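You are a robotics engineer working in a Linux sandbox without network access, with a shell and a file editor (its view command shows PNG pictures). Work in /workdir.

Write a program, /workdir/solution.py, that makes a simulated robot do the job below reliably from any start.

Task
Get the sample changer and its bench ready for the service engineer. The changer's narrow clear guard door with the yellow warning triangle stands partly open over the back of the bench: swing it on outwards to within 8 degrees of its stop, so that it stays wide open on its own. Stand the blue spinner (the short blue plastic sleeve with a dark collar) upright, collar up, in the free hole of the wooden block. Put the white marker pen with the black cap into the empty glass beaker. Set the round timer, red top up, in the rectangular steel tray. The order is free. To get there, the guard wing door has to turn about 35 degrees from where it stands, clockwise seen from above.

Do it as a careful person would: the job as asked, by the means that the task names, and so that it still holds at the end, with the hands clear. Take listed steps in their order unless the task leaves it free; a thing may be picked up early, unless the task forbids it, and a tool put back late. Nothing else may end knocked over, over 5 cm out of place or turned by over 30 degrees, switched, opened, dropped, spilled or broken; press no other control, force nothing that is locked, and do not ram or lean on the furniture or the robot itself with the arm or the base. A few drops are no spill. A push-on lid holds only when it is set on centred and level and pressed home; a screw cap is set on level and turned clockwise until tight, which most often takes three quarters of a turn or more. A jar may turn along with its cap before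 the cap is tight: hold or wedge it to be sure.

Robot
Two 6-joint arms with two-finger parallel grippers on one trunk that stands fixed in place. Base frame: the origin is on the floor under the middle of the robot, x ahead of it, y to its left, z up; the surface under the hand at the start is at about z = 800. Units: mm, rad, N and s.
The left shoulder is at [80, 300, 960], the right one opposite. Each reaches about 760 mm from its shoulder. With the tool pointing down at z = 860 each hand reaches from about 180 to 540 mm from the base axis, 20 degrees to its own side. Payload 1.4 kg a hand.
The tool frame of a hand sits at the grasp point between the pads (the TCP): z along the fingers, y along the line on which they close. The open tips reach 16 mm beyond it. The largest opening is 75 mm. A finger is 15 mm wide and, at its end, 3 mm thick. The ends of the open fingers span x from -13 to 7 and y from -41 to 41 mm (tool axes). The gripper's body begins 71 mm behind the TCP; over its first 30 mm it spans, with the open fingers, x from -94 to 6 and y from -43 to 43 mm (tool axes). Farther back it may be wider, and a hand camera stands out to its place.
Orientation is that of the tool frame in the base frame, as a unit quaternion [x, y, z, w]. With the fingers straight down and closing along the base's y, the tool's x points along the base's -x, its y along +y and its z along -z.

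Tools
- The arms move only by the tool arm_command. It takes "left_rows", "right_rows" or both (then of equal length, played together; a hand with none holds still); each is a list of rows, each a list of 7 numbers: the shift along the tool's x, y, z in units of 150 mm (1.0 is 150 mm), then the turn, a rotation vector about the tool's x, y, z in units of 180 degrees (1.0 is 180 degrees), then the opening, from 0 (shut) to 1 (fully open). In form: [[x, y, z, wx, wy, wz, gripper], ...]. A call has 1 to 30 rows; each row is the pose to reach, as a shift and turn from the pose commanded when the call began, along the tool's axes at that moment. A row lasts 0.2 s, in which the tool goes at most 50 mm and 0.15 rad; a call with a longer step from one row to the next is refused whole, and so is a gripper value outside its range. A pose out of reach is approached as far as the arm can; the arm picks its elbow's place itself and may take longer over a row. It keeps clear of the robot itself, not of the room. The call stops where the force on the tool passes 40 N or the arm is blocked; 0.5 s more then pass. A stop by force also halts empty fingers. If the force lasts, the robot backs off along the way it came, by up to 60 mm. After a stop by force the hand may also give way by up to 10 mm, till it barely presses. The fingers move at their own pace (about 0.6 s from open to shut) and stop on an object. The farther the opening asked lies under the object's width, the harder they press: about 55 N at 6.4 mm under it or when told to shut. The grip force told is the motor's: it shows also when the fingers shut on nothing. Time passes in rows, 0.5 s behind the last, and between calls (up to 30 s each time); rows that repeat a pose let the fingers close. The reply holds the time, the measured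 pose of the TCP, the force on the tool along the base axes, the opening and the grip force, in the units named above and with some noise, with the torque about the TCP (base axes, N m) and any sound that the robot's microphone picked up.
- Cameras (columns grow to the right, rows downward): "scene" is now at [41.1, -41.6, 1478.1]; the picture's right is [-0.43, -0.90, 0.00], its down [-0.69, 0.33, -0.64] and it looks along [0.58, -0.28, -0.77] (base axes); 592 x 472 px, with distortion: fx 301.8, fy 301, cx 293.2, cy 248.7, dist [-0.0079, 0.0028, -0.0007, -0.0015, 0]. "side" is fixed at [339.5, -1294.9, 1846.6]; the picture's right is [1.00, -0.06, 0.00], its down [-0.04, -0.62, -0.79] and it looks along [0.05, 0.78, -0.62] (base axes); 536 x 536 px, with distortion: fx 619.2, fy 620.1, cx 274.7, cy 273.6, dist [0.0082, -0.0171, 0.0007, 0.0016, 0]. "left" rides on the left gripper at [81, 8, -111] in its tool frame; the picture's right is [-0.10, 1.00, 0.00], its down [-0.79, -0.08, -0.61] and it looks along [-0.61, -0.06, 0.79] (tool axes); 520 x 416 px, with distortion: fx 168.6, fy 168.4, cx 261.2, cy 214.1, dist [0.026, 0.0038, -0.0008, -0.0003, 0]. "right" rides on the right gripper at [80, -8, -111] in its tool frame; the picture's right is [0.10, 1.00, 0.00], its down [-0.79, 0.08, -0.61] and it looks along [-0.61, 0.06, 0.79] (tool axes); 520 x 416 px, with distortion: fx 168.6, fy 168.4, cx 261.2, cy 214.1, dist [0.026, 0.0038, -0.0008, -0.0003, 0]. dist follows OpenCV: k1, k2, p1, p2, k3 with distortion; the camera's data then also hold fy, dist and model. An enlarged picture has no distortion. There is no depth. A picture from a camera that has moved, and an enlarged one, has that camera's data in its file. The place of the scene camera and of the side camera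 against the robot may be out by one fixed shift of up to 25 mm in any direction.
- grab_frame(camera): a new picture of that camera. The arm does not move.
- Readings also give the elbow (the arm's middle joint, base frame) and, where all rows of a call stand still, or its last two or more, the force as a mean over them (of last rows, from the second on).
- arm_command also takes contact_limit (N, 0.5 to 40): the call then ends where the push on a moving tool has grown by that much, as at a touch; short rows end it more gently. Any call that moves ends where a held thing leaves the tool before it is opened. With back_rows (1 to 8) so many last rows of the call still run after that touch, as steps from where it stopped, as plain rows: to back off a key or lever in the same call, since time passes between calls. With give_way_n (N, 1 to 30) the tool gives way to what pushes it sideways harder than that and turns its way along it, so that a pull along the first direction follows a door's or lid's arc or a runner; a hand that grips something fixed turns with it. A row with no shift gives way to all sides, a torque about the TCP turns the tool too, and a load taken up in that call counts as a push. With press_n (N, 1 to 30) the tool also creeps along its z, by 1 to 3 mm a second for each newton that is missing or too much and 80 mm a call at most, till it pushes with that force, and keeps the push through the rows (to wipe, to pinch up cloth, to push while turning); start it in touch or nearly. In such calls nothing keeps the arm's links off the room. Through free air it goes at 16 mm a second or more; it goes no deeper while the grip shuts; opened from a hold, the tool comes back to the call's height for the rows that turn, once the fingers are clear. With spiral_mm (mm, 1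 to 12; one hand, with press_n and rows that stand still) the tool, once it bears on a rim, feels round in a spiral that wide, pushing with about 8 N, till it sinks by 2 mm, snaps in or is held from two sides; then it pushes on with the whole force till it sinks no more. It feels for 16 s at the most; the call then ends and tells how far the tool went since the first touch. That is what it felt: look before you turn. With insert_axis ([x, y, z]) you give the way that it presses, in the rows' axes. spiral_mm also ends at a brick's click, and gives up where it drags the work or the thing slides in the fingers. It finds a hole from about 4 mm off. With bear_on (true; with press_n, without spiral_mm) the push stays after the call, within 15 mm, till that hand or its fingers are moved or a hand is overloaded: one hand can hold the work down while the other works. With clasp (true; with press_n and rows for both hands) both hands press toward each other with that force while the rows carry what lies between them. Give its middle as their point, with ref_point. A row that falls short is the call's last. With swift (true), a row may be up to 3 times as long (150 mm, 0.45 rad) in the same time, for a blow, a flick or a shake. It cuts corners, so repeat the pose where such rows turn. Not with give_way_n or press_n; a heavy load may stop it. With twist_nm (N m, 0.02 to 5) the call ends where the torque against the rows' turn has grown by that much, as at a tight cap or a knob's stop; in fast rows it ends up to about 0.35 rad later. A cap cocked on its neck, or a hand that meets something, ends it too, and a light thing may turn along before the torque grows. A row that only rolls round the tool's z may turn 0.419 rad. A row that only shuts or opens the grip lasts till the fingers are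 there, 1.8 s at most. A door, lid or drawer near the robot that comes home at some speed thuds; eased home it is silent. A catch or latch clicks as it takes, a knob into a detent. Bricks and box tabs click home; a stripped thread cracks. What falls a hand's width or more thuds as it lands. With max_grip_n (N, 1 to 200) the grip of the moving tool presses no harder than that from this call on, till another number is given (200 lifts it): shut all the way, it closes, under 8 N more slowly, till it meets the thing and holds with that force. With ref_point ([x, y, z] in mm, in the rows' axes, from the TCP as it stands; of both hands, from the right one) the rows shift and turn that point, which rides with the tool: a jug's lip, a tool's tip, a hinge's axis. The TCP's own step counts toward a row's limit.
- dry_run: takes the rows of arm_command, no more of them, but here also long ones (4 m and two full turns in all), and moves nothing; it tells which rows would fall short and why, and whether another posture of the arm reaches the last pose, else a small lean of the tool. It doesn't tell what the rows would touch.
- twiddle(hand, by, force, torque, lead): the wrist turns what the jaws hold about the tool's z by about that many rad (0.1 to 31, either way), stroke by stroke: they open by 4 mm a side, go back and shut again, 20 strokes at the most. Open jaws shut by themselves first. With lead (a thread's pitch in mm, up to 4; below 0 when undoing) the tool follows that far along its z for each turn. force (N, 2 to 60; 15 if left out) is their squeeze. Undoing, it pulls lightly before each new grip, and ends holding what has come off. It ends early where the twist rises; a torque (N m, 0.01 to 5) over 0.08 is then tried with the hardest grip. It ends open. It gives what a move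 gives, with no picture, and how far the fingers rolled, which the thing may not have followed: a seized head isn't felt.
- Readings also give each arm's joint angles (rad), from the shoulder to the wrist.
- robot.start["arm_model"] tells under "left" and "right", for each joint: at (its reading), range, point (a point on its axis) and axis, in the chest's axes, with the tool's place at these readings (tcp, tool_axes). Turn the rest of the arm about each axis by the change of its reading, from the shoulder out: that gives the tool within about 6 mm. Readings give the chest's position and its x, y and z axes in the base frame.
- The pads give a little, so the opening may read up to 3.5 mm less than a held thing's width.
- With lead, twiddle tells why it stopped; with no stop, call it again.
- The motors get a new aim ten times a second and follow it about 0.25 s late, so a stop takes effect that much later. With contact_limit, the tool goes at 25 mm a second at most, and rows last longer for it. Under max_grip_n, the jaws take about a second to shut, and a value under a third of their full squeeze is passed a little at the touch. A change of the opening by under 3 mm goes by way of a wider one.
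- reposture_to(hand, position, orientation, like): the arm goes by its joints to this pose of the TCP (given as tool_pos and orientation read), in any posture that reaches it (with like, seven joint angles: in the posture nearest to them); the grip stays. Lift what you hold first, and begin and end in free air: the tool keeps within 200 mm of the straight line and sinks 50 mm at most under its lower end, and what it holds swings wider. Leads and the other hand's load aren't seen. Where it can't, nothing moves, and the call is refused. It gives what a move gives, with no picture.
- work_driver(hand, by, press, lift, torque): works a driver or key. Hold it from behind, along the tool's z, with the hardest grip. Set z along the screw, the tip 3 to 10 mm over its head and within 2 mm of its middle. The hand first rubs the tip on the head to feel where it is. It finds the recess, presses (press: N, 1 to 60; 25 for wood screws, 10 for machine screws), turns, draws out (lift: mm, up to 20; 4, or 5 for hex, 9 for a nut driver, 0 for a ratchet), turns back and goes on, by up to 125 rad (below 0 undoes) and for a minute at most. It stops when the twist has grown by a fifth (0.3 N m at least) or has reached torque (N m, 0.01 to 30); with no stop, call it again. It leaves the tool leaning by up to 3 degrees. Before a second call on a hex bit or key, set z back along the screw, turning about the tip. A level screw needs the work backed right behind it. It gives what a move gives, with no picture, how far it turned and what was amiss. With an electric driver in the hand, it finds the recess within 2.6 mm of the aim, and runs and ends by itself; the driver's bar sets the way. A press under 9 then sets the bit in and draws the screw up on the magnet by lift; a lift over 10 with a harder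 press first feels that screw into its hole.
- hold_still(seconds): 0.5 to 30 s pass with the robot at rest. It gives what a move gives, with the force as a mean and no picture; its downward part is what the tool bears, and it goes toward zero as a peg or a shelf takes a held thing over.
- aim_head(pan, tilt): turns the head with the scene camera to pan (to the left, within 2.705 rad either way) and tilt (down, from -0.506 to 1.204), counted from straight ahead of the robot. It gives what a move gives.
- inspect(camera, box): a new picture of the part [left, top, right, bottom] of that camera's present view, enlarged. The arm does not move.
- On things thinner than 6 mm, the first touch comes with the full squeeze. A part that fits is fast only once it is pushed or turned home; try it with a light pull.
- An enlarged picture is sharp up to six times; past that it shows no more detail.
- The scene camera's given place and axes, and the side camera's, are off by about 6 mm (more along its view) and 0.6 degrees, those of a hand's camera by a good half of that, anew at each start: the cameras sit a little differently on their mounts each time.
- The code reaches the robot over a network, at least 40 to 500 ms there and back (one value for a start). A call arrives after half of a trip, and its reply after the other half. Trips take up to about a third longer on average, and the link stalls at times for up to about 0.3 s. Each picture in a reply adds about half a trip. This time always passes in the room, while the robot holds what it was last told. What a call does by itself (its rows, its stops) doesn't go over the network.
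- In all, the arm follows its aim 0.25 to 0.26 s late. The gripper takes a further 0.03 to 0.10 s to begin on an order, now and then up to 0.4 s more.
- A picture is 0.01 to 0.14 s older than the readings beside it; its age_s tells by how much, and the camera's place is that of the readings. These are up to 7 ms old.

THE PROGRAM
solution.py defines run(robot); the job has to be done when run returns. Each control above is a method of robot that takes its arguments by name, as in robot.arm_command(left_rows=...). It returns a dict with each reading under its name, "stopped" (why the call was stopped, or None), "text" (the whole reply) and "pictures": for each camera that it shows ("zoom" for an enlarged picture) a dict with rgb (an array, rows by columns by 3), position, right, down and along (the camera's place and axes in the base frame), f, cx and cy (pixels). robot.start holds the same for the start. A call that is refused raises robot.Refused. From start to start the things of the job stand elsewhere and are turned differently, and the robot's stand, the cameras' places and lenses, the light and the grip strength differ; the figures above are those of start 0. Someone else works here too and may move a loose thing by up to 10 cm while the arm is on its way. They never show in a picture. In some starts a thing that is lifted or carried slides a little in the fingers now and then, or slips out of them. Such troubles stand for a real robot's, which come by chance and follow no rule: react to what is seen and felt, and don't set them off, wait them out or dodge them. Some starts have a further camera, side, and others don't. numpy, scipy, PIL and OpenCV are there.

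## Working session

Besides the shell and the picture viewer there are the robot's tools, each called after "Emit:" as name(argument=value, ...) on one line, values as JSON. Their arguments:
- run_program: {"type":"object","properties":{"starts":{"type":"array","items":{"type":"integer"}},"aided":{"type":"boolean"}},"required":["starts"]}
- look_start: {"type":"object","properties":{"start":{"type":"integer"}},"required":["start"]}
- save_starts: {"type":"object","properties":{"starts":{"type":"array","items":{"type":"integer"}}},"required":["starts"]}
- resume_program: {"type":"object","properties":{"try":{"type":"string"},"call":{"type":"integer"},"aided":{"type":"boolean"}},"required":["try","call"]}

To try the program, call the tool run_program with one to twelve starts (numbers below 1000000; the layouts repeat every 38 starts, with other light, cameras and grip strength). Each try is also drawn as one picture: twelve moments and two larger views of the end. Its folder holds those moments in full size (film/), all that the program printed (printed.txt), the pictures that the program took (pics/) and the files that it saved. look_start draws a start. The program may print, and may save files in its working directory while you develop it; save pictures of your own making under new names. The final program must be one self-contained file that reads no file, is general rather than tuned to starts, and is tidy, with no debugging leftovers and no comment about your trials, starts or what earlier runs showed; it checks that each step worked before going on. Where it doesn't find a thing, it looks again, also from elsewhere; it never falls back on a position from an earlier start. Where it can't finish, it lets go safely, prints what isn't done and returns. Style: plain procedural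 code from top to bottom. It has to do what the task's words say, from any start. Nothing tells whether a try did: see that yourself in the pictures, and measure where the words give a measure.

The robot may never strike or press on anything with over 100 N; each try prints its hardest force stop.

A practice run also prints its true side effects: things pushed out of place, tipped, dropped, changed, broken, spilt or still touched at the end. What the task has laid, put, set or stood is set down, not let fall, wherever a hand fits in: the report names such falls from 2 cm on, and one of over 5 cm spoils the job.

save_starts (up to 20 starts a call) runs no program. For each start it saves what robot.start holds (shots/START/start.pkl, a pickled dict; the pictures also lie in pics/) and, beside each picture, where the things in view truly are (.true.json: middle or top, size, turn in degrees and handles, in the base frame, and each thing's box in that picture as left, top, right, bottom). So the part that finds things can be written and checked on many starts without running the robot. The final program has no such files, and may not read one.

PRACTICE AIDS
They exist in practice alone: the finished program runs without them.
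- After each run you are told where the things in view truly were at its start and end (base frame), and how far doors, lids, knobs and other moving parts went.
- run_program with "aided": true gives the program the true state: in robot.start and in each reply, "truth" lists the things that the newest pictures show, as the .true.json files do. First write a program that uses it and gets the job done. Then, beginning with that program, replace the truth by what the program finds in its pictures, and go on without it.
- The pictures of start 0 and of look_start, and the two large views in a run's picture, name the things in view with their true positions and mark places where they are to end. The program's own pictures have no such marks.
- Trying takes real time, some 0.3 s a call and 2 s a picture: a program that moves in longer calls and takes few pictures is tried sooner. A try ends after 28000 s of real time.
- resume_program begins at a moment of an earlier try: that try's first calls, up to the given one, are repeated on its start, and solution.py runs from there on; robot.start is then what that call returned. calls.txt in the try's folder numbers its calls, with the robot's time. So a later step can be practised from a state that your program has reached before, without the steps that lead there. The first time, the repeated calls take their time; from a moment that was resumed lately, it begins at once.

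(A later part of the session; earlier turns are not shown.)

Emit:
run_program(starts=[1038,1039,1040,1041,1042,1043,1044,1045,1046,1047,1048,1049])

```text
start 1038: the program ran to its end; ended at 312 s after 263 calls; force stops 0; side effects: none; picture: runs/038_start1038/film.png
truly, at the start (base frame, mm): guard wing door middle [761.0, -108.0, 1194.0], turned to 65.0 degrees (shut 0.0, open 100.0); spare spinner middle [313.0, -49.0, 811.0], turned -90.0 degrees; free spinner block hole top [520.0, -140.0, 806.0], turned -90.0 degrees; marker pen middle [270.0, 70.0, 809.0], turned -90.0 degrees; lab beaker middle [408.0, 65.0, 847.0], turned 64.0 degrees; kitchen timer middle [256.0, -134.0, 817.0], turned 133.0 degrees; parts tray middle [333.0, -510.0, 812.0], turned -11.0 degrees; filled blue-capped tube middle [505.0, 294.0, 895.0], turned -90.0 degrees; filled green-capped tube middle [505.0, 262.0, 895.0], turned -90.0 degrees; filled yellow-capped tube middle [505.0, 230.0, 895.0], turned -90.0 degrees; tube rack middle [505.0, 230.0, 835.0], turned -90.0 degrees; depth gauge middle [530.0, -260.0, 865.0], turned -90.0 degrees; tube cap middle [505.0, 294.0, 982.0], turned -90.0 degrees; empty white-capped tube middle [505.0, 198.0, 895.0], turned -90.0 degrees; tube cap middle [505.0, 262.0, 982.0], turned -90.0 degrees; tube cap middle [505.0, 230.0, 982.0], turned -90.0 degrees
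truly, at the end (base frame, mm): guard wing door middle [709.0, -57.0, 1194.0], turned to 100.0 degrees (shut 0.0, open 100.0); spare spinner middle [528.0, -139.0, 843.0], turned 148.0 degrees; free spinner block hole top [528.0, -139.0, 806.0], turned -88.0 degrees; marker pen middle [422.0, 75.0, 870.0], turned 37.0 degrees; lab beaker middle [411.0, 68.0, 847.0], turned 64.0 degrees; kitchen timer middle [332.0, -515.0, 821.0], turned -48.0 degrees; parts tray middle [333.0, -510.0, 812.0], turned -11.0 degrees; dial middle [332.0, -515.0, 852.0], turned to 0.4 degrees (shut 0.0, open 355.0)
truly, parts that move: guard wing door turns from 0 (shut) to 100 (open) degrees: 65 at the start, 65 to 100 on the way, 100 at the end; dial turns from 0 (shut) to 355 (open) degrees: 0 at the start, 0 to 0.4 on the way, 0.4 at the end; top bench drawer slides from 0 (shut) to 380 (open) mm: 0 at the start, 0 to 0 on the way, 0 at the end; mixer switch turns from -12 (shut) to 12 (open) degrees: -12 at the start, -12 to -12 on the way, -12 at the end; rubber mixer cup slides from 0 (shut) to 4 (open) mm: -0 at the start, -0 to -0 on the way, -0 at the end
pen: it slipped from the fingers
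All done.

start 1039: the program ran to its end; ended at 403 s after 292 calls; force stops 0; side effects: none; picture: runs/038_start1039/film.png
truly, at the start (base frame, mm): guard wing door middle [811.0, -108.0, 1194.0], turned to 65.0 degrees (shut 0.0, open 100.0); spare spinner middle [363.0, -49.0, 811.0], turned -90.0 degrees; free spinner block hole top [570.0, -140.0, 806.0], turned -90.0 degrees; marker pen middle [320.0, 70.0, 809.0], turned -90.0 degrees; lab beaker middle [482.0, 11.0, 847.0], turned 96.0 degrees; kitchen timer middle [398.0, -161.0, 817.0], turned -76.0 degrees; parts tray middle [350.0, -448.0, 812.0], turned -110.0 degrees; dial middle [398.0, -161.0, 848.0], turned to 0.0 degrees (shut 0.0, open 355.0); filled blue-capped tube middle [555.0, 294.0, 895.0], turned -90.0 degrees; filled red-capped tube middle [555.0, 326.0, 895.0], turned -90.0 degrees; filled green-capped tube middle [555.0, 262.0, 895.0], turned -90.0 degrees; filled yellow-capped tube middle [555.0, 230.0, 895.0], turned -90.0 degrees; tube rack middle [555.0, 230.0, 835.0], turned -90.0 degrees; tube cap middle [555.0, 294.0, 982.0], turned -90.0 degrees; empty white-capped tube middle [555.0, 198.0, 895.0], turned -90.0 degrees; tube cap middle [555.0, 326.0, 982.0], turned -90.0 degrees
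truly, at the end (base frame, mm): guard wing door middle [759.0, -57.0, 1194.0], turned to 100.0 degrees (shut 0.0, open 100.0); spare spinner middle [576.0, -139.0, 843.0], turned 149.0 degrees; free spinner block hole top [576.0, -139.0, 806.0], turned -88.0 degrees; marker pen middle [493.0, 2.0, 870.0], turned -32.0 degrees; lab beaker middle [486.0, 9.0, 847.0], turned 96.0 degrees; kitchen timer middle [351.0, -456.0, 821.0], turned -71.0 degrees; parts tray middle [350.0, -448.0, 812.0], turned -110.0 degrees; dial middle [351.0, -456.0, 852.0], turned to 0.0 degrees (shut 0.0, open 355.0)
truly, parts that move: guard wing door turns from 0 (shut) to 100 (open) degrees: 65 at the start, 65 to 100 on the way, 100 at the end; dial turns from 0 (shut) to 355 (open) degrees: 0 at the start, 0 to 0 on the way, 0 at the end; top bench drawer slides from 0 (shut) to 380 (open) mm: 0 at the start, 0 to 0 on the way, 0 at the end; mixer switch turns from -12 (shut) to 12 (open) degrees: -12 at the start, -12 to -12 on the way, -12 at the end; rubber mixer cup slides from 0 (shut) to 4 (open) mm: -0 at the start, -0 to -0 on the way, -0 at the end
pen: it slipped from the fingers
All done.

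start 1040: the program ran to its end; ended at 325 s after 244 calls; force stops 0; side effects: none; picture: runs/038_start1040/film.png
truly, at the start (base frame, mm): guard wing door middle [761.0, -108.0, 1194.0], turned to 65.0 degrees (shut 0.0, open 100.0); spare spinner middle [313.0, -49.0, 811.0], turned -90.0 degrees; free spinner block hole top [520.0, -140.0, 806.0], turned -90.0 degrees; marker pen middle [270.0, 70.0, 809.0], turned -90.0 degrees; lab beaker middle [354.0, 191.0, 847.0], turned -135.0 degrees; kitchen timer middle [332.0, -189.0, 817.0], turned 50.0 degrees; parts tray middle [267.0, -404.0, 812.0], turned 66.0 degrees; filled blue-capped tube middle [505.0, 294.0, 895.0], turned -90.0 degrees; filled red-capped tube middle [505.0, 326.0, 895.0], turned -90.0 degrees; filled green-capped tube middle [505.0, 262.0, 895.0], turned -90.0 degrees; filled yellow-capped tube middle [505.0, 230.0, 895.0], turned -90.0 degrees; dial middle [332.0, -189.0, 848.0], turned to 0.0 degrees (shut 0.0, open 355.0); tube rack middle [505.0, 230.0, 835.0], turned -90.0 degrees; depth gauge middle [530.0, -260.0, 865.0], turned -90.0 degrees; empty white-capped tube middle [505.0, 198.0, 895.0], turned -90.0 degrees; tube cap middle [505.0, 262.0, 982.0], turned -90.0 degrees
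truly, at the end (base frame, mm): guard wing door middle [709.0, -57.0, 1194.0], turned to 100.0 degrees (shut 0.0, open 100.0); spare spinner middle [523.0, -140.0, 843.0], turned 144.0 degrees; free spinner block hole top [524.0, -139.0, 806.0], turned -89.0 degrees; marker pen middle [284.0, 201.0, 869.0], turned -78.0 degrees; lab beaker middle [289.0, 215.0, 847.0], turned -135.0 degrees; kitchen timer middle [263.0, -406.0, 821.0], turned 112.0 degrees; parts tray middle [267.0, -404.0, 812.0], turned 66.0 degrees; dial middle [263.0, -406.0, 852.0], turned to 0.1 degrees (shut 0.0, open 355.0)
truly, parts that move: guard wing door turns from 0 (shut) to 100 (open) degrees: 65 at the start, 65 to 100 on the way, 100 at the end; dial turns from 0 (shut) to 355 (open) degrees: 0 at the start, 0 to 0.1 on the way, 0.1 at the end; top bench drawer slides from 0 (shut) to 380 (open) mm: 0 at the start, 0 to 0 on the way, 0 at the end; mixer switch turns from -12 (shut) to 12 (open) degrees: -12 at the start, -12 to -12 on the way, -12 at the end; rubber mixer cup slides from 0 (shut) to 4 (open) mm: -0 at the start, -0 to -0 on the way, -0 at the end
All done.

start 1041: the program ran to its end; ended at 296 s after 242 calls; force stops 0; side effects: none; picture: runs/038_start1041/film.png
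truly, at the start (base frame, mm): guard wing door middle [811.0, -108.0, 1194.0], turned to 65.0 degrees (shut 0.0, open 100.0); spare spinner middle [363.0, -49.0, 811.0], turned -90.0 degrees; free spinner block hole top [570.0, -140.0, 806.0], turned -90.0 degrees; marker pen middle [320.0, 70.0, 809.0], turned -90.0 degrees; lab beaker middle [409.0, 53.0, 847.0], turned 59.0 degrees; kitchen timer middle [409.0, -190.0, 817.0], turned 31.0 degrees; parts tray middle [358.0, -435.0, 812.0], turned -149.0 degrees; dial middle [409.0, -190.0, 848.0], turned to 0.0 degrees (shut 0.0, open 355.0); filled blue-capped tube middle [555.0, 294.0, 895.0], turned -90.0 degrees; filled red-capped tube middle [555.0, 326.0, 895.0], turned -90.0 degrees; filled green-capped tube middle [555.0, 262.0, 895.0], turned -90.0 degrees; filled yellow-capped tube middle [555.0, 230.0, 895.0], turned -90.0 degrees; tube rack middle [555.0, 230.0, 835.0], turned -90.0 degrees; tube cap middle [555.0, 294.0, 982.0], turned -90.0 degrees; empty white-capped tube middle [555.0, 198.0, 895.0], turned -90.0 degrees; tube cap middle [555.0, 262.0, 982.0], turned -90.0 degrees
truly, at the end (base frame, mm): guard wing door middle [759.0, -57.0, 1194.0], turned to 100.0 degrees (shut 0.0, open 100.0); spare spinner middle [577.0, -138.0, 843.0], turned 135.0 degrees; free spinner block hole top [575.0, -140.0, 806.0], turned -89.0 degrees; marker pen middle [418.0, 56.0, 868.0], turned -4.0 degrees; lab beaker middle [410.0, 53.0, 847.0], turned 59.0 degrees; kitchen timer middle [353.0, -431.0, 821.0], turned 1.0 degrees; parts tray middle [358.0, -435.0, 812.0], turned -149.0 degrees; dial middle [353.0, -431.0, 852.0], turned to 0.0 degrees (shut 0.0, open 355.0)
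truly, parts that move: guard wing door turns from 0 (shut) to 100 (open) degrees: 65 at the start, 65 to 100 on the way, 100 at the end; dial turns from 0 (shut) to 355 (open) degrees: 0 at the start, 0 to 0 on the way, 0 at the end; top bench drawer slides from 0 (shut) to 380 (open) mm: 0 at the start, 0 to 0 on the way, 0 at the end; mixer switch turns from -12 (shut) to 12 (open) degrees: -12 at the start, -12 to -12 on the way, -12 at the end; rubber mixer cup slides from 0 (shut) to 4 (open) mm: -0 at the start, -0 to -0 on the way, -0 at the end
All done.

start 1042: the program ran to its end; ended at 318 s after 226 calls; force stops 0; side effects: none; picture: runs/038_start1042/film.png
truly, at the start (base frame, mm): guard wing door middle [761.0, -8.0, 1194.0], turned to 65.0 degrees (shut 0.0, open 100.0); spare spinner middle [313.0, 51.0, 811.0], turned -90.0 degrees; free spinner block hole top [520.0, -40.0, 806.0], turned -90.0 degrees; marker pen middle [270.0, 170.0, 809.0], turned -90.0 degrees; lab beaker middle [363.0, 212.0, 847.0], turned 180.0 degrees; kitchen timer middle [300.0, -72.0, 817.0], turned -54.0 degrees; parts tray middle [382.0, -361.0, 812.0], turned -85.0 degrees; empty white-capped tube middle [505.0, 298.0, 895.0], turned -90.0 degrees; filled yellow-capped tube middle [505.0, 330.0, 895.0], turned -90.0 degrees; empty blue-capped tube middle [505.0, 266.0, 895.0], turned -90.0 degrees; tube rack middle [505.0, 330.0, 835.0], turned -90.0 degrees; filled green-capped tube middle [505.0, 362.0, 895.0], turned -90.0 degrees; vial cap middle [535.0, -286.0, 861.0], turned -90.0 degrees; vial cap middle [535.0, -332.0, 861.0], turned -90.0 degrees; filled blue-capped tube middle [505.0, 394.0, 895.0], turned -90.0 degrees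; tube cap middle [505.0, 298.0, 982.0], turned -90.0 degrees
truly, at the end (base frame, mm): guard wing door middle [709.0, 43.0, 1194.0], turned to 100.0 degrees (shut 0.0, open 100.0); spare spinner middle [525.0, -37.0, 843.0], turned 144.0 degrees; free spinner block hole top [526.0, -37.0, 806.0], turned -89.0 degrees; marker pen middle [377.0, 215.0, 870.0], turned 29.0 degrees; lab beaker middle [366.0, 212.0, 847.0], turned 180.0 degrees; kitchen timer middle [387.0, -360.0, 821.0], turned -107.0 degrees; parts tray middle [382.0, -361.0, 812.0], turned -85.0 degrees
truly, parts that move: guard wing door turns from 0 (shut) to 100 (open) degrees: 65 at the start, 65 to 100 on the way, 100 at the end; dial turns from 0 (shut) to 355 (open) degrees: 0 at the start, 0 to 0.2 on the way, 0.2 at the end; mixer switch turns from -12 (shut) to 12 (open) degrees: -12 at the start, -12 to -12 on the way, -12 at the end; top bench drawer slides from 0 (shut) to 380 (open) mm: 0 at the start, 0 to 0 on the way, 0 at the end; rubber mixer cup slides from 0 (shut) to 4 (open) mm: -0 at the start, -0 to -0 on the way, -0 at the end
All done.

start 1043: the program ran to its end; ended at 330 s after 246 calls; force stops 0; side effects: none; picture: runs/038_start1043/film.png
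truly, at the start (base frame, mm): guard wing door middle [761.0, -108.0, 1194.0], turned to 65.0 degrees (shut 0.0, open 100.0); spare spinner middle [313.0, -49.0, 811.0], turned -90.0 degrees; free spinner block hole top [520.0, -140.0, 806.0], turned -90.0 degrees; marker pen middle [270.0, 70.0, 809.0], turned -90.0 degrees; lab beaker middle [351.0, 220.0, 847.0], turned -161.0 degrees; kitchen timer middle [238.0, -116.0, 817.0], turned -81.0 degrees; parts tray middle [314.0, -457.0, 812.0], turned 119.0 degrees; filled blue-capped tube middle [505.0, 294.0, 895.0], turned -90.0 degrees; filled green-capped tube middle [505.0, 262.0, 895.0], turned -90.0 degrees; filled yellow-capped tube middle [505.0, 230.0, 895.0], turned -90.0 degrees; tube rack middle [505.0, 230.0, 835.0], turned -90.0 degrees; depth gauge middle [530.0, -260.0, 865.0], turned -90.0 degrees; tube cap middle [505.0, 294.0, 982.0], turned -90.0 degrees; empty white-capped tube middle [505.0, 198.0, 895.0], turned -90.0 degrees; tube cap middle [505.0, 262.0, 982.0], turned -90.0 degrees; tube cap middle [505.0, 230.0, 982.0], turned -90.0 degrees
truly, at the end (base frame, mm): guard wing door middle [709.0, -57.0, 1194.0], turned to 100.0 degrees (shut 0.0, open 100.0); spare spinner middle [528.0, -138.0, 843.0], turned 140.0 degrees; free spinner block hole top [528.0, -138.0, 806.0], turned -88.0 degrees; marker pen middle [360.0, 208.0, 870.0], turned -56.0 degrees; lab beaker middle [352.0, 219.0, 847.0], turned -161.0 degrees; kitchen timer middle [321.0, -456.0, 821.0], turned -7.0 degrees; parts tray middle [314.0, -457.0, 812.0], turned 119.0 degrees; dial middle [321.0, -456.0, 852.0], turned to 0.0 degrees (shut 0.0, open 355.0)
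truly, parts that move: guard wing door turns from 0 (shut) to 100 (open) degrees: 65 at the start, 65 to 100 on the way, 100 at the end; dial turns from 0 (shut) to 355 (open) degrees: 0 at the start, 0 to 0 on the way, 0 at the end; top bench drawer slides from 0 (shut) to 380 (open) mm: 0 at the start, 0 to 0 on the way, 0 at the end; mixer switch turns from -12 (shut) to 12 (open) degrees: -12 at the start, -12 to -12 on the way, -12 at the end; rubber mixer cup slides from 0 (shut) to 4 (open) mm: -0 at the start, -0 to -0 on the way, -0 at the end
All done.

start 1044: the program ran to its end; ended at 434 s after 280 calls; force stops 0; side effects: none; picture: runs/038_start1044/film.png
truly, at the start (base frame, mm): guard wing door middle [761.0, -108.0, 1194.0], turned to 65.0 degrees (shut 0.0, open 100.0); spare spinner middle [313.0, -49.0, 811.0], turned -90.0 degrees; free spinner block hole top [520.0, -140.0, 806.0], turned -90.0 degrees; marker pen middle [270.0, 70.0, 809.0], turned -90.0 degrees; lab beaker middle [390.0, 218.0, 847.0], turned -7.0 degrees; kitchen timer middle [221.0, -164.0, 817.0], turned -76.0 degrees; parts tray middle [298.0, -459.0, 812.0], turned -81.0 degrees; depth gauge middle [530.0, -260.0, 865.0], turned -90.0 degrees; vial cap middle [535.0, -386.0, 861.0], turned -90.0 degrees; sample vial middle [535.0, -386.0, 834.0], turned -90.0 degrees; vial cap middle [535.0, -432.0, 861.0], turned -90.0 degrees; sample vial middle [535.0, -432.0, 834.0], turned -90.0 degrees; filled blue-capped tube middle [505.0, 294.0, 895.0], turned -90.0 degrees; filled red-capped tube middle [505.0, 326.0, 895.0], turned -90.0 degrees; filled green-capped tube middle [505.0, 262.0, 895.0], turned -90.0 degrees; vial cap middle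 [585.0, -386.0, 861.0], turned -90.0 degrees
truly, at the end (base frame, mm): guard wing door middle [709.0, -57.0, 1194.0], turned to 100.0 degrees (shut 0.0, open 100.0); spare spinner middle [523.0, -139.0, 843.0], turned 142.0 degrees; free spinner block hole top [523.0, -139.0, 806.0], turned -89.0 degrees; marker pen middle [405.0, 216.0, 870.0], turned 3.0 degrees; lab beaker middle [391.0, 218.0, 847.0], turned -7.0 degrees; kitchen timer middle [298.0, -459.0, 821.0], turned -10.0 degrees; parts tray middle [298.0, -459.0, 812.0], turned -81.0 degrees; dial middle [298.0, -459.0, 852.0], turned to 0.2 degrees (shut 0.0, open 355.0)
truly, parts that move: guard wing door turns from 0 (shut) to 100 (open) degrees: 65 at the start, 65 to 100 on the way, 100 at the end; dial turns from 0 (shut) to 355 (open) degrees: 0 at the start, 0 to 0.2 on the way, 0.2 at the end; top bench drawer slides from 0 (shut) to 380 (open) mm: 0 at the start, 0 to 0 on the way, 0 at the end; mixer switch turns from -12 (shut) to 12 (open) degrees: -12 at the start, -12 to -12 on the way, -12 at the end; rubber mixer cup slides from 0 (shut) to 4 (open) mm: -0 at the start, -0 to -0 on the way, -0 at the end
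timer: it is not where it was seen
All done.

start 1045: the program ran to its end; ended at 367 s after 299 calls; force stops 0; side effects: none; picture: runs/038_start1045/film.png
truly, at the start (base frame, mm): guard wing door middle [761.0, -8.0, 1194.0], turned to 65.0 degrees (shut 0.0, open 100.0); spare spinner middle [313.0, 51.0, 811.0], turned -90.0 degrees; free spinner block hole top [520.0, -40.0, 806.0], turned -90.0 degrees; marker pen middle [270.0, 170.0, 809.0], turned -90.0 degrees; lab beaker middle [431.0, 141.0, 847.0], turned 169.0 degrees; kitchen timer middle [215.0, -214.0, 817.0], turned -55.0 degrees; parts tray middle [377.0, -316.0, 812.0], turned 7.0 degrees; empty blue-capped tube middle [505.0, 266.0, 895.0], turned -90.0 degrees; tube rack middle [505.0, 330.0, 835.0], turned -90.0 degrees; filled green-capped tube middle [505.0, 362.0, 895.0], turned -90.0 degrees; vial cap middle [535.0, -286.0, 861.0], turned -90.0 degrees; vial cap middle [535.0, -332.0, 861.0], turned -90.0 degrees; filled blue-capped tube middle [505.0, 394.0, 895.0], turned -90.0 degrees; tube cap middle [505.0, 298.0, 982.0], turned -90.0 degrees; sample vial middle [535.0, -286.0, 834.0], turned -90.0 degrees; tube cap middle [505.0, 266.0, 982.0], turned -90.0 degrees
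truly, at the end (base frame, mm): guard wing door middle [709.0, 43.0, 1194.0], turned to 100.0 degrees (shut 0.0, open 100.0); spare spinner middle [526.0, -37.0, 843.0], turned 111.0 degrees; free spinner block hole top [526.0, -37.0, 806.0], turned -88.0 degrees; marker pen middle [445.0, 144.0, 871.0], turned 14.0 degrees; lab beaker middle [433.0, 140.0, 847.0], turned 169.0 degrees; kitchen timer middle [389.0, -318.0, 821.0], turned -125.0 degrees; parts tray middle [377.0, -316.0, 812.0], turned 7.0 degrees
truly, parts that move: guard wing door turns from 0 (shut) to 100 (open) degrees: 65 at the start, 65 to 100 on the way, 100 at the end; dial turns from 0 (shut) to 355 (open) degrees: 0 at the start, 0 to 0.1 on the way, 0.1 at the end; top bench drawer slides from 0 (shut) to 380 (open) mm: 0 at the start, 0 to 0 on the way, 0 at the end; mixer switch turns from -12 (shut) to 12 (open) degrees: -12 at the start, -12 to -12 on the way, -12 at the end; rubber mixer cup slides from 0 (shut) to 4 (open) mm: -0 at the start, -0 to -0 on the way, -0 at the end
pen: it slipped from the fingers
pen: there is no room at its place
pen: it slipped from the fingers
All done.

start 1046: the program ran to its end; ended at 375 s after 266 calls; force stops 0; side effects: none; picture: runs/038_start1046/film.png
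truly, at the start (base frame, mm): guard wing door middle [761.0, 92.0, 1194.0], turned to 65.0 degrees (shut 0.0, open 100.0); spare spinner middle [313.0, 151.0, 811.0], turned -90.0 degrees; free spinner block hole top [520.0, 60.0, 806.0], turned -90.0 degrees; marker pen middle [270.0, 270.0, 809.0], turned -90.0 degrees; lab beaker middle [393.0, 295.0, 847.0], turned 139.0 degrees; kitchen timer middle [378.0, 75.0, 817.0], turned -31.0 degrees; parts tray middle [341.0, -100.0, 812.0], turned 86.0 degrees; vial cap middle [535.0, -278.0, 861.0], turned -90.0 degrees; sample vial middle [535.0, -278.0, 834.0], turned -90.0 degrees; vial cap middle [535.0, -232.0, 861.0], turned -90.0 degrees; sample vial middle [535.0, -232.0, 834.0], turned -90.0 degrees; vial cap middle [535.0, -186.0, 861.0], turned -90.0 degrees; vial rack middle [560.0, -255.0, 812.0], turned -90.0 degrees; sample vial middle [535.0, -186.0, 834.0], turned -90.0 degrees; vial cap middle [585.0, -278.0, 861.0], turned -90.0 degrees; sample vial middle [585.0, -278.0, 834.0], turned -90.0 degrees
truly, at the end (base frame, mm): guard wing door middle [709.0, 143.0, 1194.0], turned to 100.0 degrees (shut 0.0, open 100.0); spare spinner middle [534.0, 53.0, 843.0], turned 110.0 degrees; free spinner block hole top [533.0, 53.0, 806.0], turned -87.0 degrees; marker pen middle [408.0, 298.0, 870.0], turned 20.0 degrees; lab beaker middle [395.0, 295.0, 847.0], turned 139.0 degrees; kitchen timer middle [340.0, -107.0, 821.0], turned -144.0 degrees; parts tray middle [341.0, -100.0, 812.0], turned 86.0 degrees
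truly, parts that move: guard wing door turns from 0 (shut) to 100 (open) degrees: 65 at the start, 65 to 100 on the way, 100 at the end; dial turns from 0 (shut) to 355 (open) degrees: 0 at the start, 0 to 0 on the way, 0 at the end; top bench drawer slides from 0 (shut) to 380 (open) mm: 0 at the start, 0 to 0 on the way, 0 at the end; rubber mixer cup slides from 0 (shut) to 4 (open) mm: -0 at the start, -0 to -0 on the way, -0 at the end; mixer switch turns from -12 (shut) to 12 (open) degrees: -12 at the start, -12 to -12 on the way, -12 at the end; lock key slides from 0 (shut) to 3 (open) mm: -0 at the start, -0 to -0 on the way, -0 at the end; console power switch turns from -12 (shut) to 12 (open) degrees: 12 at the start, 12 to 12 on the way, 12 at the end; tune key slides from 0 (shut) to 3 (open) mm: -0 at the start, -0 to -0 on the way, -0 at the end
All done.

start 1047: the program ran to its end; ended at 356 s after 295 calls; force stops 0; side effects: none; picture: runs/038_start1047/film.png
truly, at the start (base frame, mm): guard wing door middle [761.0, -108.0, 1194.0], turned to 65.0 degrees (shut 0.0, open 100.0); spare spinner middle [313.0, -49.0, 811.0], turned -90.0 degrees; free spinner block hole top [520.0, -140.0, 806.0], turned -90.0 degrees; marker pen middle [270.0, 70.0, 809.0], turned -90.0 degrees; lab beaker middle [385.0, 107.0, 847.0], turned -15.0 degrees; kitchen timer middle [210.0, -140.0, 817.0], turned 82.0 degrees; parts tray middle [361.0, -363.0, 812.0], turned 26.0 degrees; filled blue-capped tube middle [505.0, 294.0, 895.0], turned -90.0 degrees; filled red-capped tube middle [505.0, 326.0, 895.0], turned -90.0 degrees; filled green-capped tube middle [505.0, 262.0, 895.0], turned -90.0 degrees; filled yellow-capped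 tube middle [505.0, 230.0, 895.0], turned -90.0 degrees; tube rack middle [505.0, 230.0, 835.0], turned -90.0 degrees; depth gauge middle [530.0, -260.0, 865.0], turned -90.0 degrees; tube cap middle [505.0, 294.0, 982.0], turned -90.0 degrees; empty white-capped tube middle [505.0, 198.0, 895.0], turned -90.0 degrees; tube cap middle [505.0, 262.0, 982.0], turned -90.0 degrees
truly, at the end (base frame, mm): guard wing door middle [709.0, -57.0, 1194.0], turned to 100.0 degrees (shut 0.0, open 100.0); spare spinner middle [528.0, -138.0, 843.0], turned 135.0 degrees; free spinner block hole top [528.0, -139.0, 806.0], turned -88.0 degrees; marker pen middle [395.0, 118.0, 869.0], turned 51.0 degrees; lab beaker middle [387.0, 110.0, 847.0], turned -15.0 degrees; kitchen timer middle [372.0, -363.0, 821.0], turned 3.0 degrees; parts tray middle [361.0, -363.0, 812.0], turned 26.0 degrees; dial middle [372.0, -363.0, 852.0], turned to 0.4 degrees (shut 0.0, open 355.0)
truly, parts that move: guard wing door turns from 0 (shut) to 100 (open) degrees: 65 at the start, 65 to 100 on the way, 100 at the end; dial turns from 0 (shut) to 355 (open) degrees: 0 at the start, 0 to 0.5 on the way, 0.4 at the end; top bench drawer slides from 0 (shut) to 380 (open) mm: 0 at the start, 0 to 0 on the way, 0 at the end; mixer switch turns from -12 (shut) to 12 (open) degrees: -12 at the start, -12 to -12 on the way, -12 at the end; rubber mixer cup slides from 0 (shut) to 4 (open) mm: -0 at the start, -0 to -0 on the way, -0 at the end
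timer: it slid in the fingers
timer: it slid in the fingers
All done.

start 1048: the program ran to its end; ended at 264 s after 209 calls; force stops 0; side effects: none; picture: runs/038_start1048/film.png
truly, at the start (base frame, mm): guard wing door middle [761.0, 92.0, 1194.0], turned to 65.0 degrees (shut 0.0, open 100.0); spare spinner middle [313.0, 151.0, 811.0], turned -90.0 degrees; free spinner block hole top [520.0, 60.0, 806.0], turned -90.0 degrees; marker pen middle [270.0, 270.0, 809.0], turned -90.0 degrees; lab beaker middle [422.0, 194.0, 847.0], turned -14.0 degrees; kitchen timer middle [373.0, -66.0, 817.0], turned -146.0 degrees; parts tray middle [334.0, -306.0, 812.0], turned 21.0 degrees; empty blue-capped tube middle [505.0, 366.0, 895.0], turned -90.0 degrees; bare spinner middle [520.0, 240.0, 843.0], turned -90.0 degrees; vial cap middle [535.0, -278.0, 861.0], turned -90.0 degrees; empty white-capped tube middle [505.0, 398.0, 895.0], turned -90.0 degrees; sample vial middle [535.0, -278.0, 834.0], turned -90.0 degrees; vial cap middle [535.0, -232.0, 861.0], turned -90.0 degrees; tube cap middle [505.0, 366.0, 982.0], turned -90.0 degrees; sample vial middle [535.0, -232.0, 834.0], turned -90.0 degrees; bare spinner middle [520.0, 195.0, 843.0], turned -71.0 degrees
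truly, at the end (base frame, mm): guard wing door middle [709.0, 143.0, 1194.0], turned to 100.0 degrees (shut 0.0, open 100.0); spare spinner middle [524.0, 58.0, 843.0], turned 121.0 degrees; free spinner block hole top [523.0, 59.0, 806.0], turned -89.0 degrees; marker pen middle [438.0, 195.0, 870.0], turned 30.0 degrees; lab beaker middle [422.0, 194.0, 847.0], turned -14.0 degrees; kitchen timer middle [332.0, -309.0, 821.0], turned 142.0 degrees; parts tray middle [334.0, -306.0, 812.0], turned 21.0 degrees
truly, parts that move: guard wing door turns from 0 (shut) to 100 (open) degrees: 65 at the start, 65 to 100 on the way, 100 at the end; dial turns from 0 (shut) to 355 (open) degrees: 0 at the start, 0 to 0.2 on the way, 0.2 at the end; top bench drawer slides from 0 (shut) to 380 (open) mm: 0 at the start, 0 to 0 on the way, 0 at the end; rubber mixer cup slides from 0 (shut) to 4 (open) mm: -0 at the start, -0 to -0 on the way, -0 at the end; mixer switch turns from -12 (shut) to 12 (open) degrees: -12 at the start, -12 to -12 on the way, -12 at the end; lock key slides from 0 (shut) to 3 (open) mm: -0 at the start, -0 to -0 on the way, -0 at the end; console power switch turns from -12 (shut) to 12 (open) degrees: 12 at the start, 12 to 12 on the way, 12 at the end; tune key slides from 0 (shut) to 3 (open) mm: -0 at the start, -0 to -0 on the way, -0 at the end
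All done.

start 1049: the program ran to its end; ended at 443 s after 293 calls; force stops 0; side effects: none; picture: runs/038_start1049/film.png
truly, at the start (base frame, mm): guard wing door middle [811.0, -108.0, 1194.0], turned to 65.0 degrees (shut 0.0, open 100.0); spare spinner middle [363.0, -49.0, 811.0], turned -90.0 degrees; free spinner block hole top [570.0, -140.0, 806.0], turned -90.0 degrees; marker pen middle [320.0, 70.0, 809.0], turned -90.0 degrees; lab beaker middle [451.0, 103.0, 847.0], turned 174.0 degrees; kitchen timer middle [406.0, -275.0, 817.0], turned -81.0 degrees; parts tray middle [358.0, -471.0, 812.0], turned -68.0 degrees; dial middle [406.0, -275.0, 848.0], turned to 0.0 degrees (shut 0.0, open 355.0); filled blue-capped tube middle [555.0, 294.0, 895.0], turned -90.0 degrees; filled red-capped tube middle [555.0, 326.0, 895.0], turned -90.0 degrees; filled green-capped tube middle [555.0, 262.0, 895.0], turned -90.0 degrees; filled yellow-capped tube middle [555.0, 230.0, 895.0], turned -90.0 degrees; tube rack middle [555.0, 230.0, 835.0], turned -90.0 degrees; tube cap middle [555.0, 294.0, 982.0], turned -90.0 degrees; tube cap middle [555.0, 326.0, 982.0], turned -90.0 degrees; tube cap middle [555.0, 262.0, 982.0], turned -90.0 degrees
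truly, at the end (base frame, mm): guard wing door middle [759.0, -57.0, 1194.0], turned to 100.0 degrees (shut 0.0, open 100.0); spare spinner middle [575.0, -139.0, 843.0], turned 119.0 degrees; free spinner block hole top [576.0, -139.0, 806.0], turned -88.0 degrees; marker pen middle [465.0, 104.0, 870.0], turned 11.0 degrees; lab beaker middle [452.0, 103.0, 847.0], turned 174.0 degrees; kitchen timer middle [364.0, -473.0, 821.0], turned -89.0 degrees; parts tray middle [358.0, -471.0, 812.0], turned -68.0 degrees; dial middle [364.0, -473.0, 852.0], turned to 0.2 degrees (shut 0.0, open 355.0)
truly, parts that move: guard wing door turns from 0 (shut) to 100 (open) degrees: 65 at the start, 65 to 100 on the way, 100 at the end; dial turns from 0 (shut) to 355 (open) degrees: 0 at the start, 0 to 0.2 on the way, 0.2 at the end; top bench drawer slides from 0 (shut) to 380 (open) mm: 0 at the start, 0 to 0 on the way, 0 at the end; mixer switch turns from -12 (shut) to 12 (open) degrees: -12 at the start, -12 to -12 on the way, -12 at the end; rubber mixer cup slides from 0 (shut) to 4 (open) mm: -0 at the start, -0 to -0 on the way, -0 at the end
All done.
```

```bash
cd /workdir && ./S 38 1045; ./S 38 1040; ./S 38 1046; grep -n "confirm block" runs/038_start1046/log.txt
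```

```text
== /workdir/runs/038_start1045
[27 17] plan (0.95 timer right (2.88 0.00 0.00 0) None)
[44 44] confirm tray ([  8. -10.   0.] 0.76)
[47 52] foot [ 388.6 -320.5  807.8]
[60 61] plan (0.55 spinner right (3.14 0.00 0.00 0) {p [402.6 -97.5 808. ]})
[93 106] plan (1.16 spinner right (0.00 0.52 0.00 0) None)
[112 136] confirm block ([10.  -5.  22.6] 0.89)
[131 150] depth -15.00
[137 155] confirm block ([ 9.7 -3.7 21.6] 0.91)
[151 170] depth 52.74
[166 186] plan (-0.37 pen left (0.00 0.52 0.00 0) None)
!! pen: it slipped from the fingers
[198 220] plan (-0.58 pen left (0.00 0.52 0.00 0) None)
!! pen: there is no room at its place
!! pen: it slipped from the fingers
[236 269] plan (-1.38 pen left (0.00 0.52 0.00 0) None)
[257 299] confirm beaker ([ 2.8  0.8 -3. ] 0.62)
[261 311] depth 89.61
[291 364] door {p [809.4 114.5   0. ]} 35.00
!! All done.
== /workdir/runs/038_start1040
[27 18] plan (0.95 timer right (1.57 0.00 0.00 0) None)
[46 47] confirm tray ([-4.  6.  0.] 0.73)
[49 55] foot [ 259.2 -404.1  807.3]
[62 64] plan (0.54 spinner right (3.14 0.00 0.00 0) {p [ 397.3 -203.1  808. ]})
[95 107] plan (1.15 spinner right (0.00 0.52 0.00 0) None)
[115 140] confirm block ([-3.2  0.8 -9. ] 0.89)
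[133 160] depth 51.88
[148 174] plan (-0.84 pen left (0.00 0.00 0.00 0) {p [387.6 105.8 809. ]})
[184 227] plan (-0.38 pen left (0.00 0.52 0.00 0) None)
[205 260] confirm beaker ([-18.2   1.1  -2.8] 0.64)
[209 272] depth 90.33
[236 322] door {p [819.4   0.4   0. ]} 34.00
!! All done.
== /workdir/runs/038_start1046
[27 19] plan (0.99 timer right (4.97 -0.30 0.00 0) None)
[51 62] confirm tray ([ 0. -4.  0.] 0.83)
[54 70] foot [ 341.5 -108.2  808.5]
[69 84] plan (0.48 spinner left (3.14 0.00 0.00 0) {p [346.4 206.5 808. ]})
[100 127] plan (0.95 spinner left (0.00 0.52 0.00 0) None)
[118 159] confirm block ([  0.3 -10.5   1.4] 0.63)
[134 173] depth -15.00
[141 179] confirm block ([ -1.  -13.3   0.1] 0.62)
[156 192] depth -15.00
[163 198] confirm block ([ -0.4 -13.    1. ] 0.65)
[180 222] depth 40.32
[195 239] plan (-0.33 pen left (0.00 0.52 0.00 0) None)
[213 270] confirm beaker ([ 11.7 -10.6  -2.1] 0.50)
[217 282] depth 91.58
[244 334] door {p [819.3 202.1   0. ]} 30.00
[258 370] door {p [819.3 200.6   0. ]} 36.00
!! All done.
116:[118 159] confirm block ([  0.3 -10.5   1.4] [-0.1 -0.5 57.3] 0.63)
148:[141 179] confirm block ([ -1.  -13.3   0.1] [ 0.1  0.4 57.3] 0.62)
179:[163 198] confirm block ([ -0.4 -13.    1. ] [-0.3 -0.3 57.3] 0.65)
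```

```bash
cd /workdir && ./L 38 1046 108,225 | cut -c1-170; grep -n "no room" runs/038_start1045/log.txt
```

```text
    #111 mv l n4 to [306.8 157.3 820.9] err [-0.2  0.  -0.4] rot 0.4 F [ 0.4 -1.3  2.4] open 23.5  
    #112 mv l n3 to [306.6 157.3 860.5] err [-1.1  3.  -6.9] rot 1.0 F [-1.2 -0.3 -2.4] open 23.5  
[113 151] in hand spinner [-4.   0.   7.1] -55.62 -> [-4.9 -0.   9.9] [-57.2   0.7] (1.00 1.00)
[113 151] placing 1.06 7.50 45 55.74
[114 151] way room 28 lift 0 0
    #116 mv l n25 to [442.5  67.2 954.6] err [-6.9  1.3 -4.3] rot 1.8 F [-0.4 -1.2 -1.1] open 23.5  
    #117 mv l n3 to [463.5  57.8 980.3] err [1.4 1.  0.7] rot 0.3 F [ 2.  -2.1 -0.2] open 23.5  
[118 159] in hand spinner [-4.9 -0.   9.9] -57.18 -> [-6.2 -0.7  8.6] [-56.2   0.7] (0.98 0.98)
[118 159] confirm block ([  0.3 -10.5   1.4] [-0.1 -0.5 57.3] 0.63)
    #119 mv l n4 to [513.3  52.7 966.3] err [ 0.7  0.5 13. ] rot 2.5 F [-7.5  6.2 -2.6] open 23.5  
    #120 mv l n1 to [513.3  52.7 966.3] err [ 0.5 -2.4  0.5] rot 0.4 F [-0.7  0.4  2.5] open 23.5  
    #121 mv l n1 to [513.3  52.7 966.3] err [ 1.1 -0.6  0.3] rot 0.3 F [-2.5  1.2 -1.1] open 23.5  
[122 163] in hand spinner [-6.2 -0.7  8.6] -56.17 -> [-3.8  0.3  5.8] [-55.1   1.1] (0.97 0.97)
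[122 163] hole [525.1  54.  855.2] 0.73 gap [-0.  -3.  43.3] [-0.3 -1.2]
    #123 mv l n4 to [517.5  52.3 953.3] err [1.7 1.2 6.7] rot 0.3 F [-0.3 -0.7  2.6] open 23.5  
[124 165] in hand spinner [-3.8  0.3  5.8] -55.08 -> [-3.6  0.4  5.3] [-54.8   1.1] (0.98 0.98)
[124 165] hole [524.2  54.1 855.6] 0.77 gap [-1.1  2.9 36.6] [-0.3 -1.7]
    #125 mv l n4 to [518.4  52.2 944.6] err [-0.1  0.8 -1.6] rot 0.4 F [-0.8  0.2  0.7] open 23.5  
[126 167] in hand spinner [-3.6  0.4  5.3] -54.84 -> [-2.6  0.8  6.8] [-55.3   1. ] (0.97 0.97)
[126 167] hole [523.8  55.9 855.3] 0.80 gap [ 0.2  0.6 18.1] [0.3 0.2]
    #127 mv l n2 to [517.7  53.2 938.9] err [ 0.8 -0.2  0.4] rot 0.1 F [ 0.1 -0.8  2.3] open 23.5  
[128 169] in hand spinner [-2.6  0.8  6.8] -55.27 -> [-4.   0.6  5.9] [-55.1   1. ] (0.97 0.97)
[128 169] hole [523.8  56.  855.7] 0.77 gap [ 0.7  0.9 15.5] [0.3 0.2]
    #129 mv l n2 to [517.6  53.7 932.8] err [0.2 0.  0.5] rot 0.0 F [ 2.7 -3.5  3. ] open 23.5  
[130 170] in hand spinner [-4.   0.6  5.9] -55.14 -> [-3.1  0.5  6.3] [-55.4   0.9] (0.98 0.98)
[130 170] hole [523.6  56.3 855.8] 0.78 gap [ 0.3 -0.1  8.5] [0.4 0.4]
    #131 mv l n1 to [517.9  54.  929.8] err [-1.   0.4 -1.2] rot 0.2 F [0.1 0.  2.5] open 23.5  
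[132 172] in hand spinner [-3.1  0.5  6.3] -55.37 -> [-3.6  0.1  5.9] [-55.3   1. ] (0.98 0.98)
[132 172] hole [526.6  57.3 853.8] 0.65 gap [ 0.6 -4.1  6.4] [0.5 0.5]
    #133 mv l n2 to [521.   55.3 924.2] err [-0.1 -0.1  0.3] rot 0.5 F [-1.9  0.3  1.4] open 23.5  
[134 173] in hand spinner [-3.6  0.1  5.9] -55.30 -> [-4.2  0.2  6.6] [-55.8   0.9] (0.98 0.98)
[134 173] hole [529.4  57.9 852.7] 0.60 gap [ 0.9 -2.4  3.5] [0.1 0.8]
[134 173] depth -15.00
    #135 mv l n4 to [520.9  55.  949.5] err [ -0.2   1.2 -14.8] rot 1.4 F [-5.3  3.9 -2.1] open 23.5  
    #136 mv l n2 to [520.9  55.  949.5] err [-0.2  0.4 -1.5] rot 0.5 F [ 0.9 -0.7 -2.7] open 23.5  
[136 176] placing 0.90 7.50 45 55.74
[137 176] way room 28 lift 25 0
    #139 mv l n1 to [520.7  55.4 973. ] err [ 0.1  0.6 -0.2] rot 0.2 F [-2.   1.8 -3.6] open 23.5  
    #140 mv l n2 to [466.5  58.1 979.2] err [ 2.9 -3.7  6.9] rot 0.6 F [ 6.4 -5.2  1.1] open 23.5  
[141 179] in hand spinner [-4.2  0.2  6.6] -55.76 -> [-2.5  1.4  7.9] [-55.7   0.7] (0.98 0.98)
[141 179] confirm block ([ -1.  -13.3   0.1] [ 0.1  0.4 57.3] 0.62)
    #142 mv l n4 to [515.1  50.6 969.2] err [-4.7  3.5  2.6] rot 0.6 F [-5.2  4.2 -1.9] open 23.5  
    #143 mv l n1 to [515.1  50.6 969.2] err [ 0.2 -0.3 -0.6] rot 0.3 F [-4.5  3.2 -0.8] open 23.5  
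[144 182] in hand spinner [-2.5  1.4  7.9] -55.70 -> [-4.1  0.   5.7] [-55.1   0.8] (0.98 0.98)
[144 182] hole [522.5  53.5 857. ] 1.00 gap [ 3.3 -0.6 43.7] [-0.2 -0.5]
    #145 mv l n4 to [515.7  53.5 954.9] err [ 1.5 -2.6  7. ] rot 0.8 F [ 0.3 -1.   1.6] open 23.5  
[146 184] in hand spinner [-4.1  0.   5.7] -55.06 -> [-3.7  0.6  5.3] [-54.8   0.8] (0.97 0.97)
[146 184] hole [522.2  54.2 856.8] 0.97 gap [ 3.5  2.  37.2] [-0.7 -1.4]
    #147 mv l n5 to [516.6  53.5 945.8] err [ 1.   0.2 -0. ] rot 0.6 F [-2.3  0.7  0.8] open 23.5  
[148 186] in hand spinner [-3.7  0.6  5.3] -54.81 -> [-3.8  0.5  5.7] [-55.1   0.9] (0.97 0.97)
[148 186] hole [522.2  55.3 856.6] 0.95 gap [ 1.1  1.7 21.1] [-0.1 -0.3]
    #149 mv l n2 to [515.9  54.6 938.7] err [ 0.   0.1 -0.8] rot 0.3 F [ 0.1 -0.1  2.2] open 23.5  
[150 188] in hand spinner [-3.8  0.5  5.7] -55.07 -> [-4.3  0.6  6. ] [-55.2   0.8] (0.98 0.98)
[150 188] hole [522.1  55.7 856.8] 0.93 gap [-0.1  0.2 13.1] [0.2 0. ]
    #151 mv l n2 to [515.7  54.5 933.8] err [0.2 0.4 0.7] rot 0.2 F [-0.7 -0.2  2.8] open 23.5  
[152 189] in hand spinner [-4.3  0.6  6. ] -55.19 -> [-4.   0.5  6.1] [-55.2   0.9] (0.98 0.98)
[152 189] hole [521.8  55.9 856.7] 0.95 gap [0.1 0.4 9.6] [0.1 0.1]
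    #153 mv l n2 to [515.5  55.  929.9] err [ 0.3 -0.1 -0.2] rot 0.2 F [-0.4  0.6  1.8] open 23.5  
[154 191] in hand spinner [-4.   0.5  6.1] -55.23 -> [-4.   0.5  6.2] [-55.4   0.9] (0.98 0.98)
[154 191] hole [526.1  57.  854.4] 0.70 gap [ 0.8 -4.1  7. ] [0.1 0.2]
    #155 mv l n2 to [519.8  55.9 924.7] err [-0.8 -0.1 -0.1] rot 0.2 F [-1.7  1.1  1.7] open 23.5  
[156 192] in hand spinner [-4.   0.5  6.2] -55.38 -> [-4.   0.2  6.1] [-55.5   0.8] (0.98 0.98)
[156 192] hole [528.4  58.  853.5] 0.58 gap [ 1.3 -3.3  2.9] [0.1 0.2]
[156 192] depth -15.00
    #157 mv l n4 to [519.   56.  949.6] err [ -1.3   1.3 -16.7] rot 1.6 F [-0.6 -0.2 -2.6] open 23.5  
    #158 mv l n3 to [519.   56.  949.6] err [ 0.9 -0.3 -0.1] rot 0.5 F [ 1.4 -0.8 -2.2] open 23.5  
[158 196] placing 0.87 7.50 45 55.74
[159 196] way room 28 lift 25 0
    #161 mv l n1 to [519.9  55.7 974.5] err [ 1.2 -0.9  0.6] rot 0.4 F [ 2.6 -1.6 -2.4] open 23.5  
    #162 mv l n2 to [467.1  58.1 979.1] err [ 4.1 -1.8  7.6] rot 0.6 F [ 6.7 -5.9  2. ] open 23.5  
[163 198] in hand spinner [-4.   0.2  6.1] -55.48 -> [-2.1  1.2  7.3] [-55.5   0.5] (0.97 0.97)
[163 198] confirm block ([ -0.4 -13.    1. ] [-0.3 -0.3 57.3] 0.65)
    #164 mv l n4 to [515.6  49.1 968.8] err [-9.4  5.2  2.5] rot 0.4 F [-4.2  4.  -1.2] open 23.5  
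    #165 mv l n1 to [515.6  49.1 968.8] err [0.3 0.3 1.1] rot 0.5 F [-5.3  4.  -1.4] open 23.5  
[166 201] in hand spinner [-2.1  1.2  7.3] -55.53 -> [-3.6  0.2  5.5] [-54.8   0.7] (0.98 0.98)
[166 201] hole [524.4  53.4 855.6] 0.81 gap [ 2.3 -0.9 46.3] [-0.1 -1.1]
    #167 mv l n5 to [516.8  51.8 953.7] err [ 3.  -2.6  6.1] rot 0.8 F [-3.   2.6  1. ] open 23.5  
[168 204] in hand spinner [-3.6  0.2  5.5] -54.84 -> [-4.2  0.8  5.4] [-54.7   0.8] (0.97 0.97)
[168 204] hole [523.9  54.2 855.9] 0.82 gap [ 3.7  4.4 36.6] [-0.7 -1.9]
    #169 mv l n4 to [517.6  52.1 944.5] err [ 1.1  0.1 -3.2] rot 0.5 F [-3.   2.5 -0.8] open 23.5  
[170 206] in hand spinner [-4.2  0.8  5.4] -54.69 -> [-3.7  0.2  5.7] [-55.2   0.7] (0.98 0.98)
[170 206] hole [523.8  55.5 855.7] 0.80 gap [ 1.2  0.5 17.4] [0.5 0.6]
    #171 mv l n1 to [518.1  53.4 937.9] err [ 0.8 -0.1  2.8] rot 0.2 F [ 1.  -1.8  1.3] open 23.5  
[172 207] in hand spinner [-3.7  0.2  5.7] -55.23 -> [-3.9  0.5  6.1] [-55.2   0.7] (0.98 0.98)
[172 207] hole [523.9  55.9 855.9] 0.77 gap [ 0.4  1.  16.5] [0.4 0.7]
    #173 mv l n2 to [517.9  53.7 933.2] err [-1.7  1.4 -1.1] rot 0.3 F [-0.4 -0.2  1.2] open 23.5  
[174 208] in hand spinner [-3.9  0.5  6.1] -55.25 -> [-3.7  0.4  5.9] [-55.2   0.7] (0.98 0.98)
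[174 208] hole [524.4  56.5 855.5] 0.82 gap [-1.1 -2.8  8.2] [0.5 1. ]
    #175 mv l n2 to [519.   54.2 928.9] err [-1.9  0.7 -3.4] rot 0.5 F [-3.3  0.9 -0.4] open 23.5  
[176 210] in hand spinner [-3.7  0.4  5.9] -55.24 -> [-4.2  0.3  6.2] [-55.5   0.6] (0.98 0.98)
[176 210] hole [524.4  56.5 855.5] 0.48 gap [-1.1 -2.2  1.8] [0.9 1.7]
    #177 mv l n1 to [519.4  53.9 925.5] err [-0.6  0.2 -1.7] rot 0.1 F [-6.3  5.4 -1.6] open 23.5  
[178 211] in hand spinner [-4.2  0.3  6.2] -55.51 -> [-4.4  0.3  6.3] [-55.8   0.6] (0.98 0.98)
[178 211] hole [524.4  56.5 855.5] 0.50 gap [-0.3 -0.8  0.2] [1.  1.9]
    #179 mv l n1 to [519.1  54.6 848.8] err [ 6.4 -2.3 42.8] rot 1.9 F [-1.1 -0.3  3.6] open 23.5 press 
    #180 mv l n1 to [525.7  52.6 841.6] err [ 2.2 -1.9 41.7] rot 1.1 F [-1.8  0.9  3.9] open 23.5 press 
[180 222] depth 40.32
    #181 mv l n4 to [527.9  50.7 883.3] err [-0.4 -0.4 -5.7] rot 0.7 F [-1.1  0.2  2. ] open 38.4 {'max_grip_n': 200} 
    #182 mv l n2 to [513.4  48.4 904. ] err [ -3.    2.5 -18.9] rot 2.5 F [ 3.2 -2.  -1.8] open 38.4  
    #183 mv l n2 to [513.4  48.4 904. ] err [-2.4  1.6 -3.5] rot 0.6 F [ 1.8 -0.7 -2.7] open 38.4  
    #184 mv l n2 to [511.   50.  930.5] err [-0.8  0.4  0.4] rot 0.0 F [-3.5  3.9 -3.2] open 38.4  
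[184 228] way room 26 lift 80 0
    #186 mv l n4 to [ 510.2   50.4 1010.9] err [ 1.9 -1.7 -3.8] rot 0.2 F [-0.3  2.2 -1.8] open 38.4  
    #187 mv l n25 to [ 273.7  589.  1068.8] err [-0.7  0.8 -2.1] rot 1.5 F [ 1.8 -0.4 -2.2] open 38.4  
    #188 mv l n14 to [  26.6  557.4 1084.1] err [-5.9  2.3  3.8] rot 0.5 F [ 1.1  0.9 -1.2] open 38.4  
[189 239] seen tray {p [338.7 -95.  800. ] x [ 3.1 57.2  0. ] z [ 0.   0.  57.3] s 0.84} err None
[190 239] seen timer {p [ 339.9 -102.2  800. ] x [57.3  0.2  0. ] z [-0.   0.  57.3] s 1.00} err None
[191 239] seen block {p [526.6 148.4 800. ] x [  3.5 -57.2   0. ] z [ 0.   0.  57.3] s 0.82} err None
[193 239] seen beaker {p [389.8 300.9 800. ] x [56.8 -7.9  0. ] z [-0.  -0.  57.3] s 0.87} err None
[195 239] seen pen {p [269.9 343.  809. ] x [  0.    0.  -57.3] z [  0.  -57.3  -0. ] s 0.80} err None
[195 239] plan (-0.33 pen left (0.00 0.52 0.00 0) None)
    #196 mv l n4 to [  20.7  559.7 1087.9] err [ 0.  -0.5 -0.2] rot 0.2 F [0.6 1.9 0.8] open 75.1 {'max_grip_n': 200} 
[196 244] way room 28 lift 0 0
    #198 mv l n25 to [289.8 382.6 953.6] err [ 0.9 -3.4  2.6] rot 1.2 F [3.5 1.2 2. ] open 75.1  
    #199 mv l n13 to [269.9 225.  909. ] err [-1.5 -0.9 -3.2] rot 0.7 F [-0.5  1.5  0.7] open 75.1  
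[200 253] far pen {p [260.4 342.9 810.9] x [  0.1   0.6 -57.3] z [  4.3 -57.1  -0.6] s 0.96} shift [-0.6  0.3  0. ]
    #201 mv l n4 to [269.3 225.2 859.7] err [-0.4  0.7  0.5] rot 1.6 F [-1.3 -0.7  2.4] open 38.1  
[202 255] near pen {p [258.5 343.4 811.3] x [ -0.2   0.6 -57.3] z [  4.6 -57.1  -0.6] s 0.98} [-1.4  0.6  0.4]
249:!! pen: there is no room at its place
```

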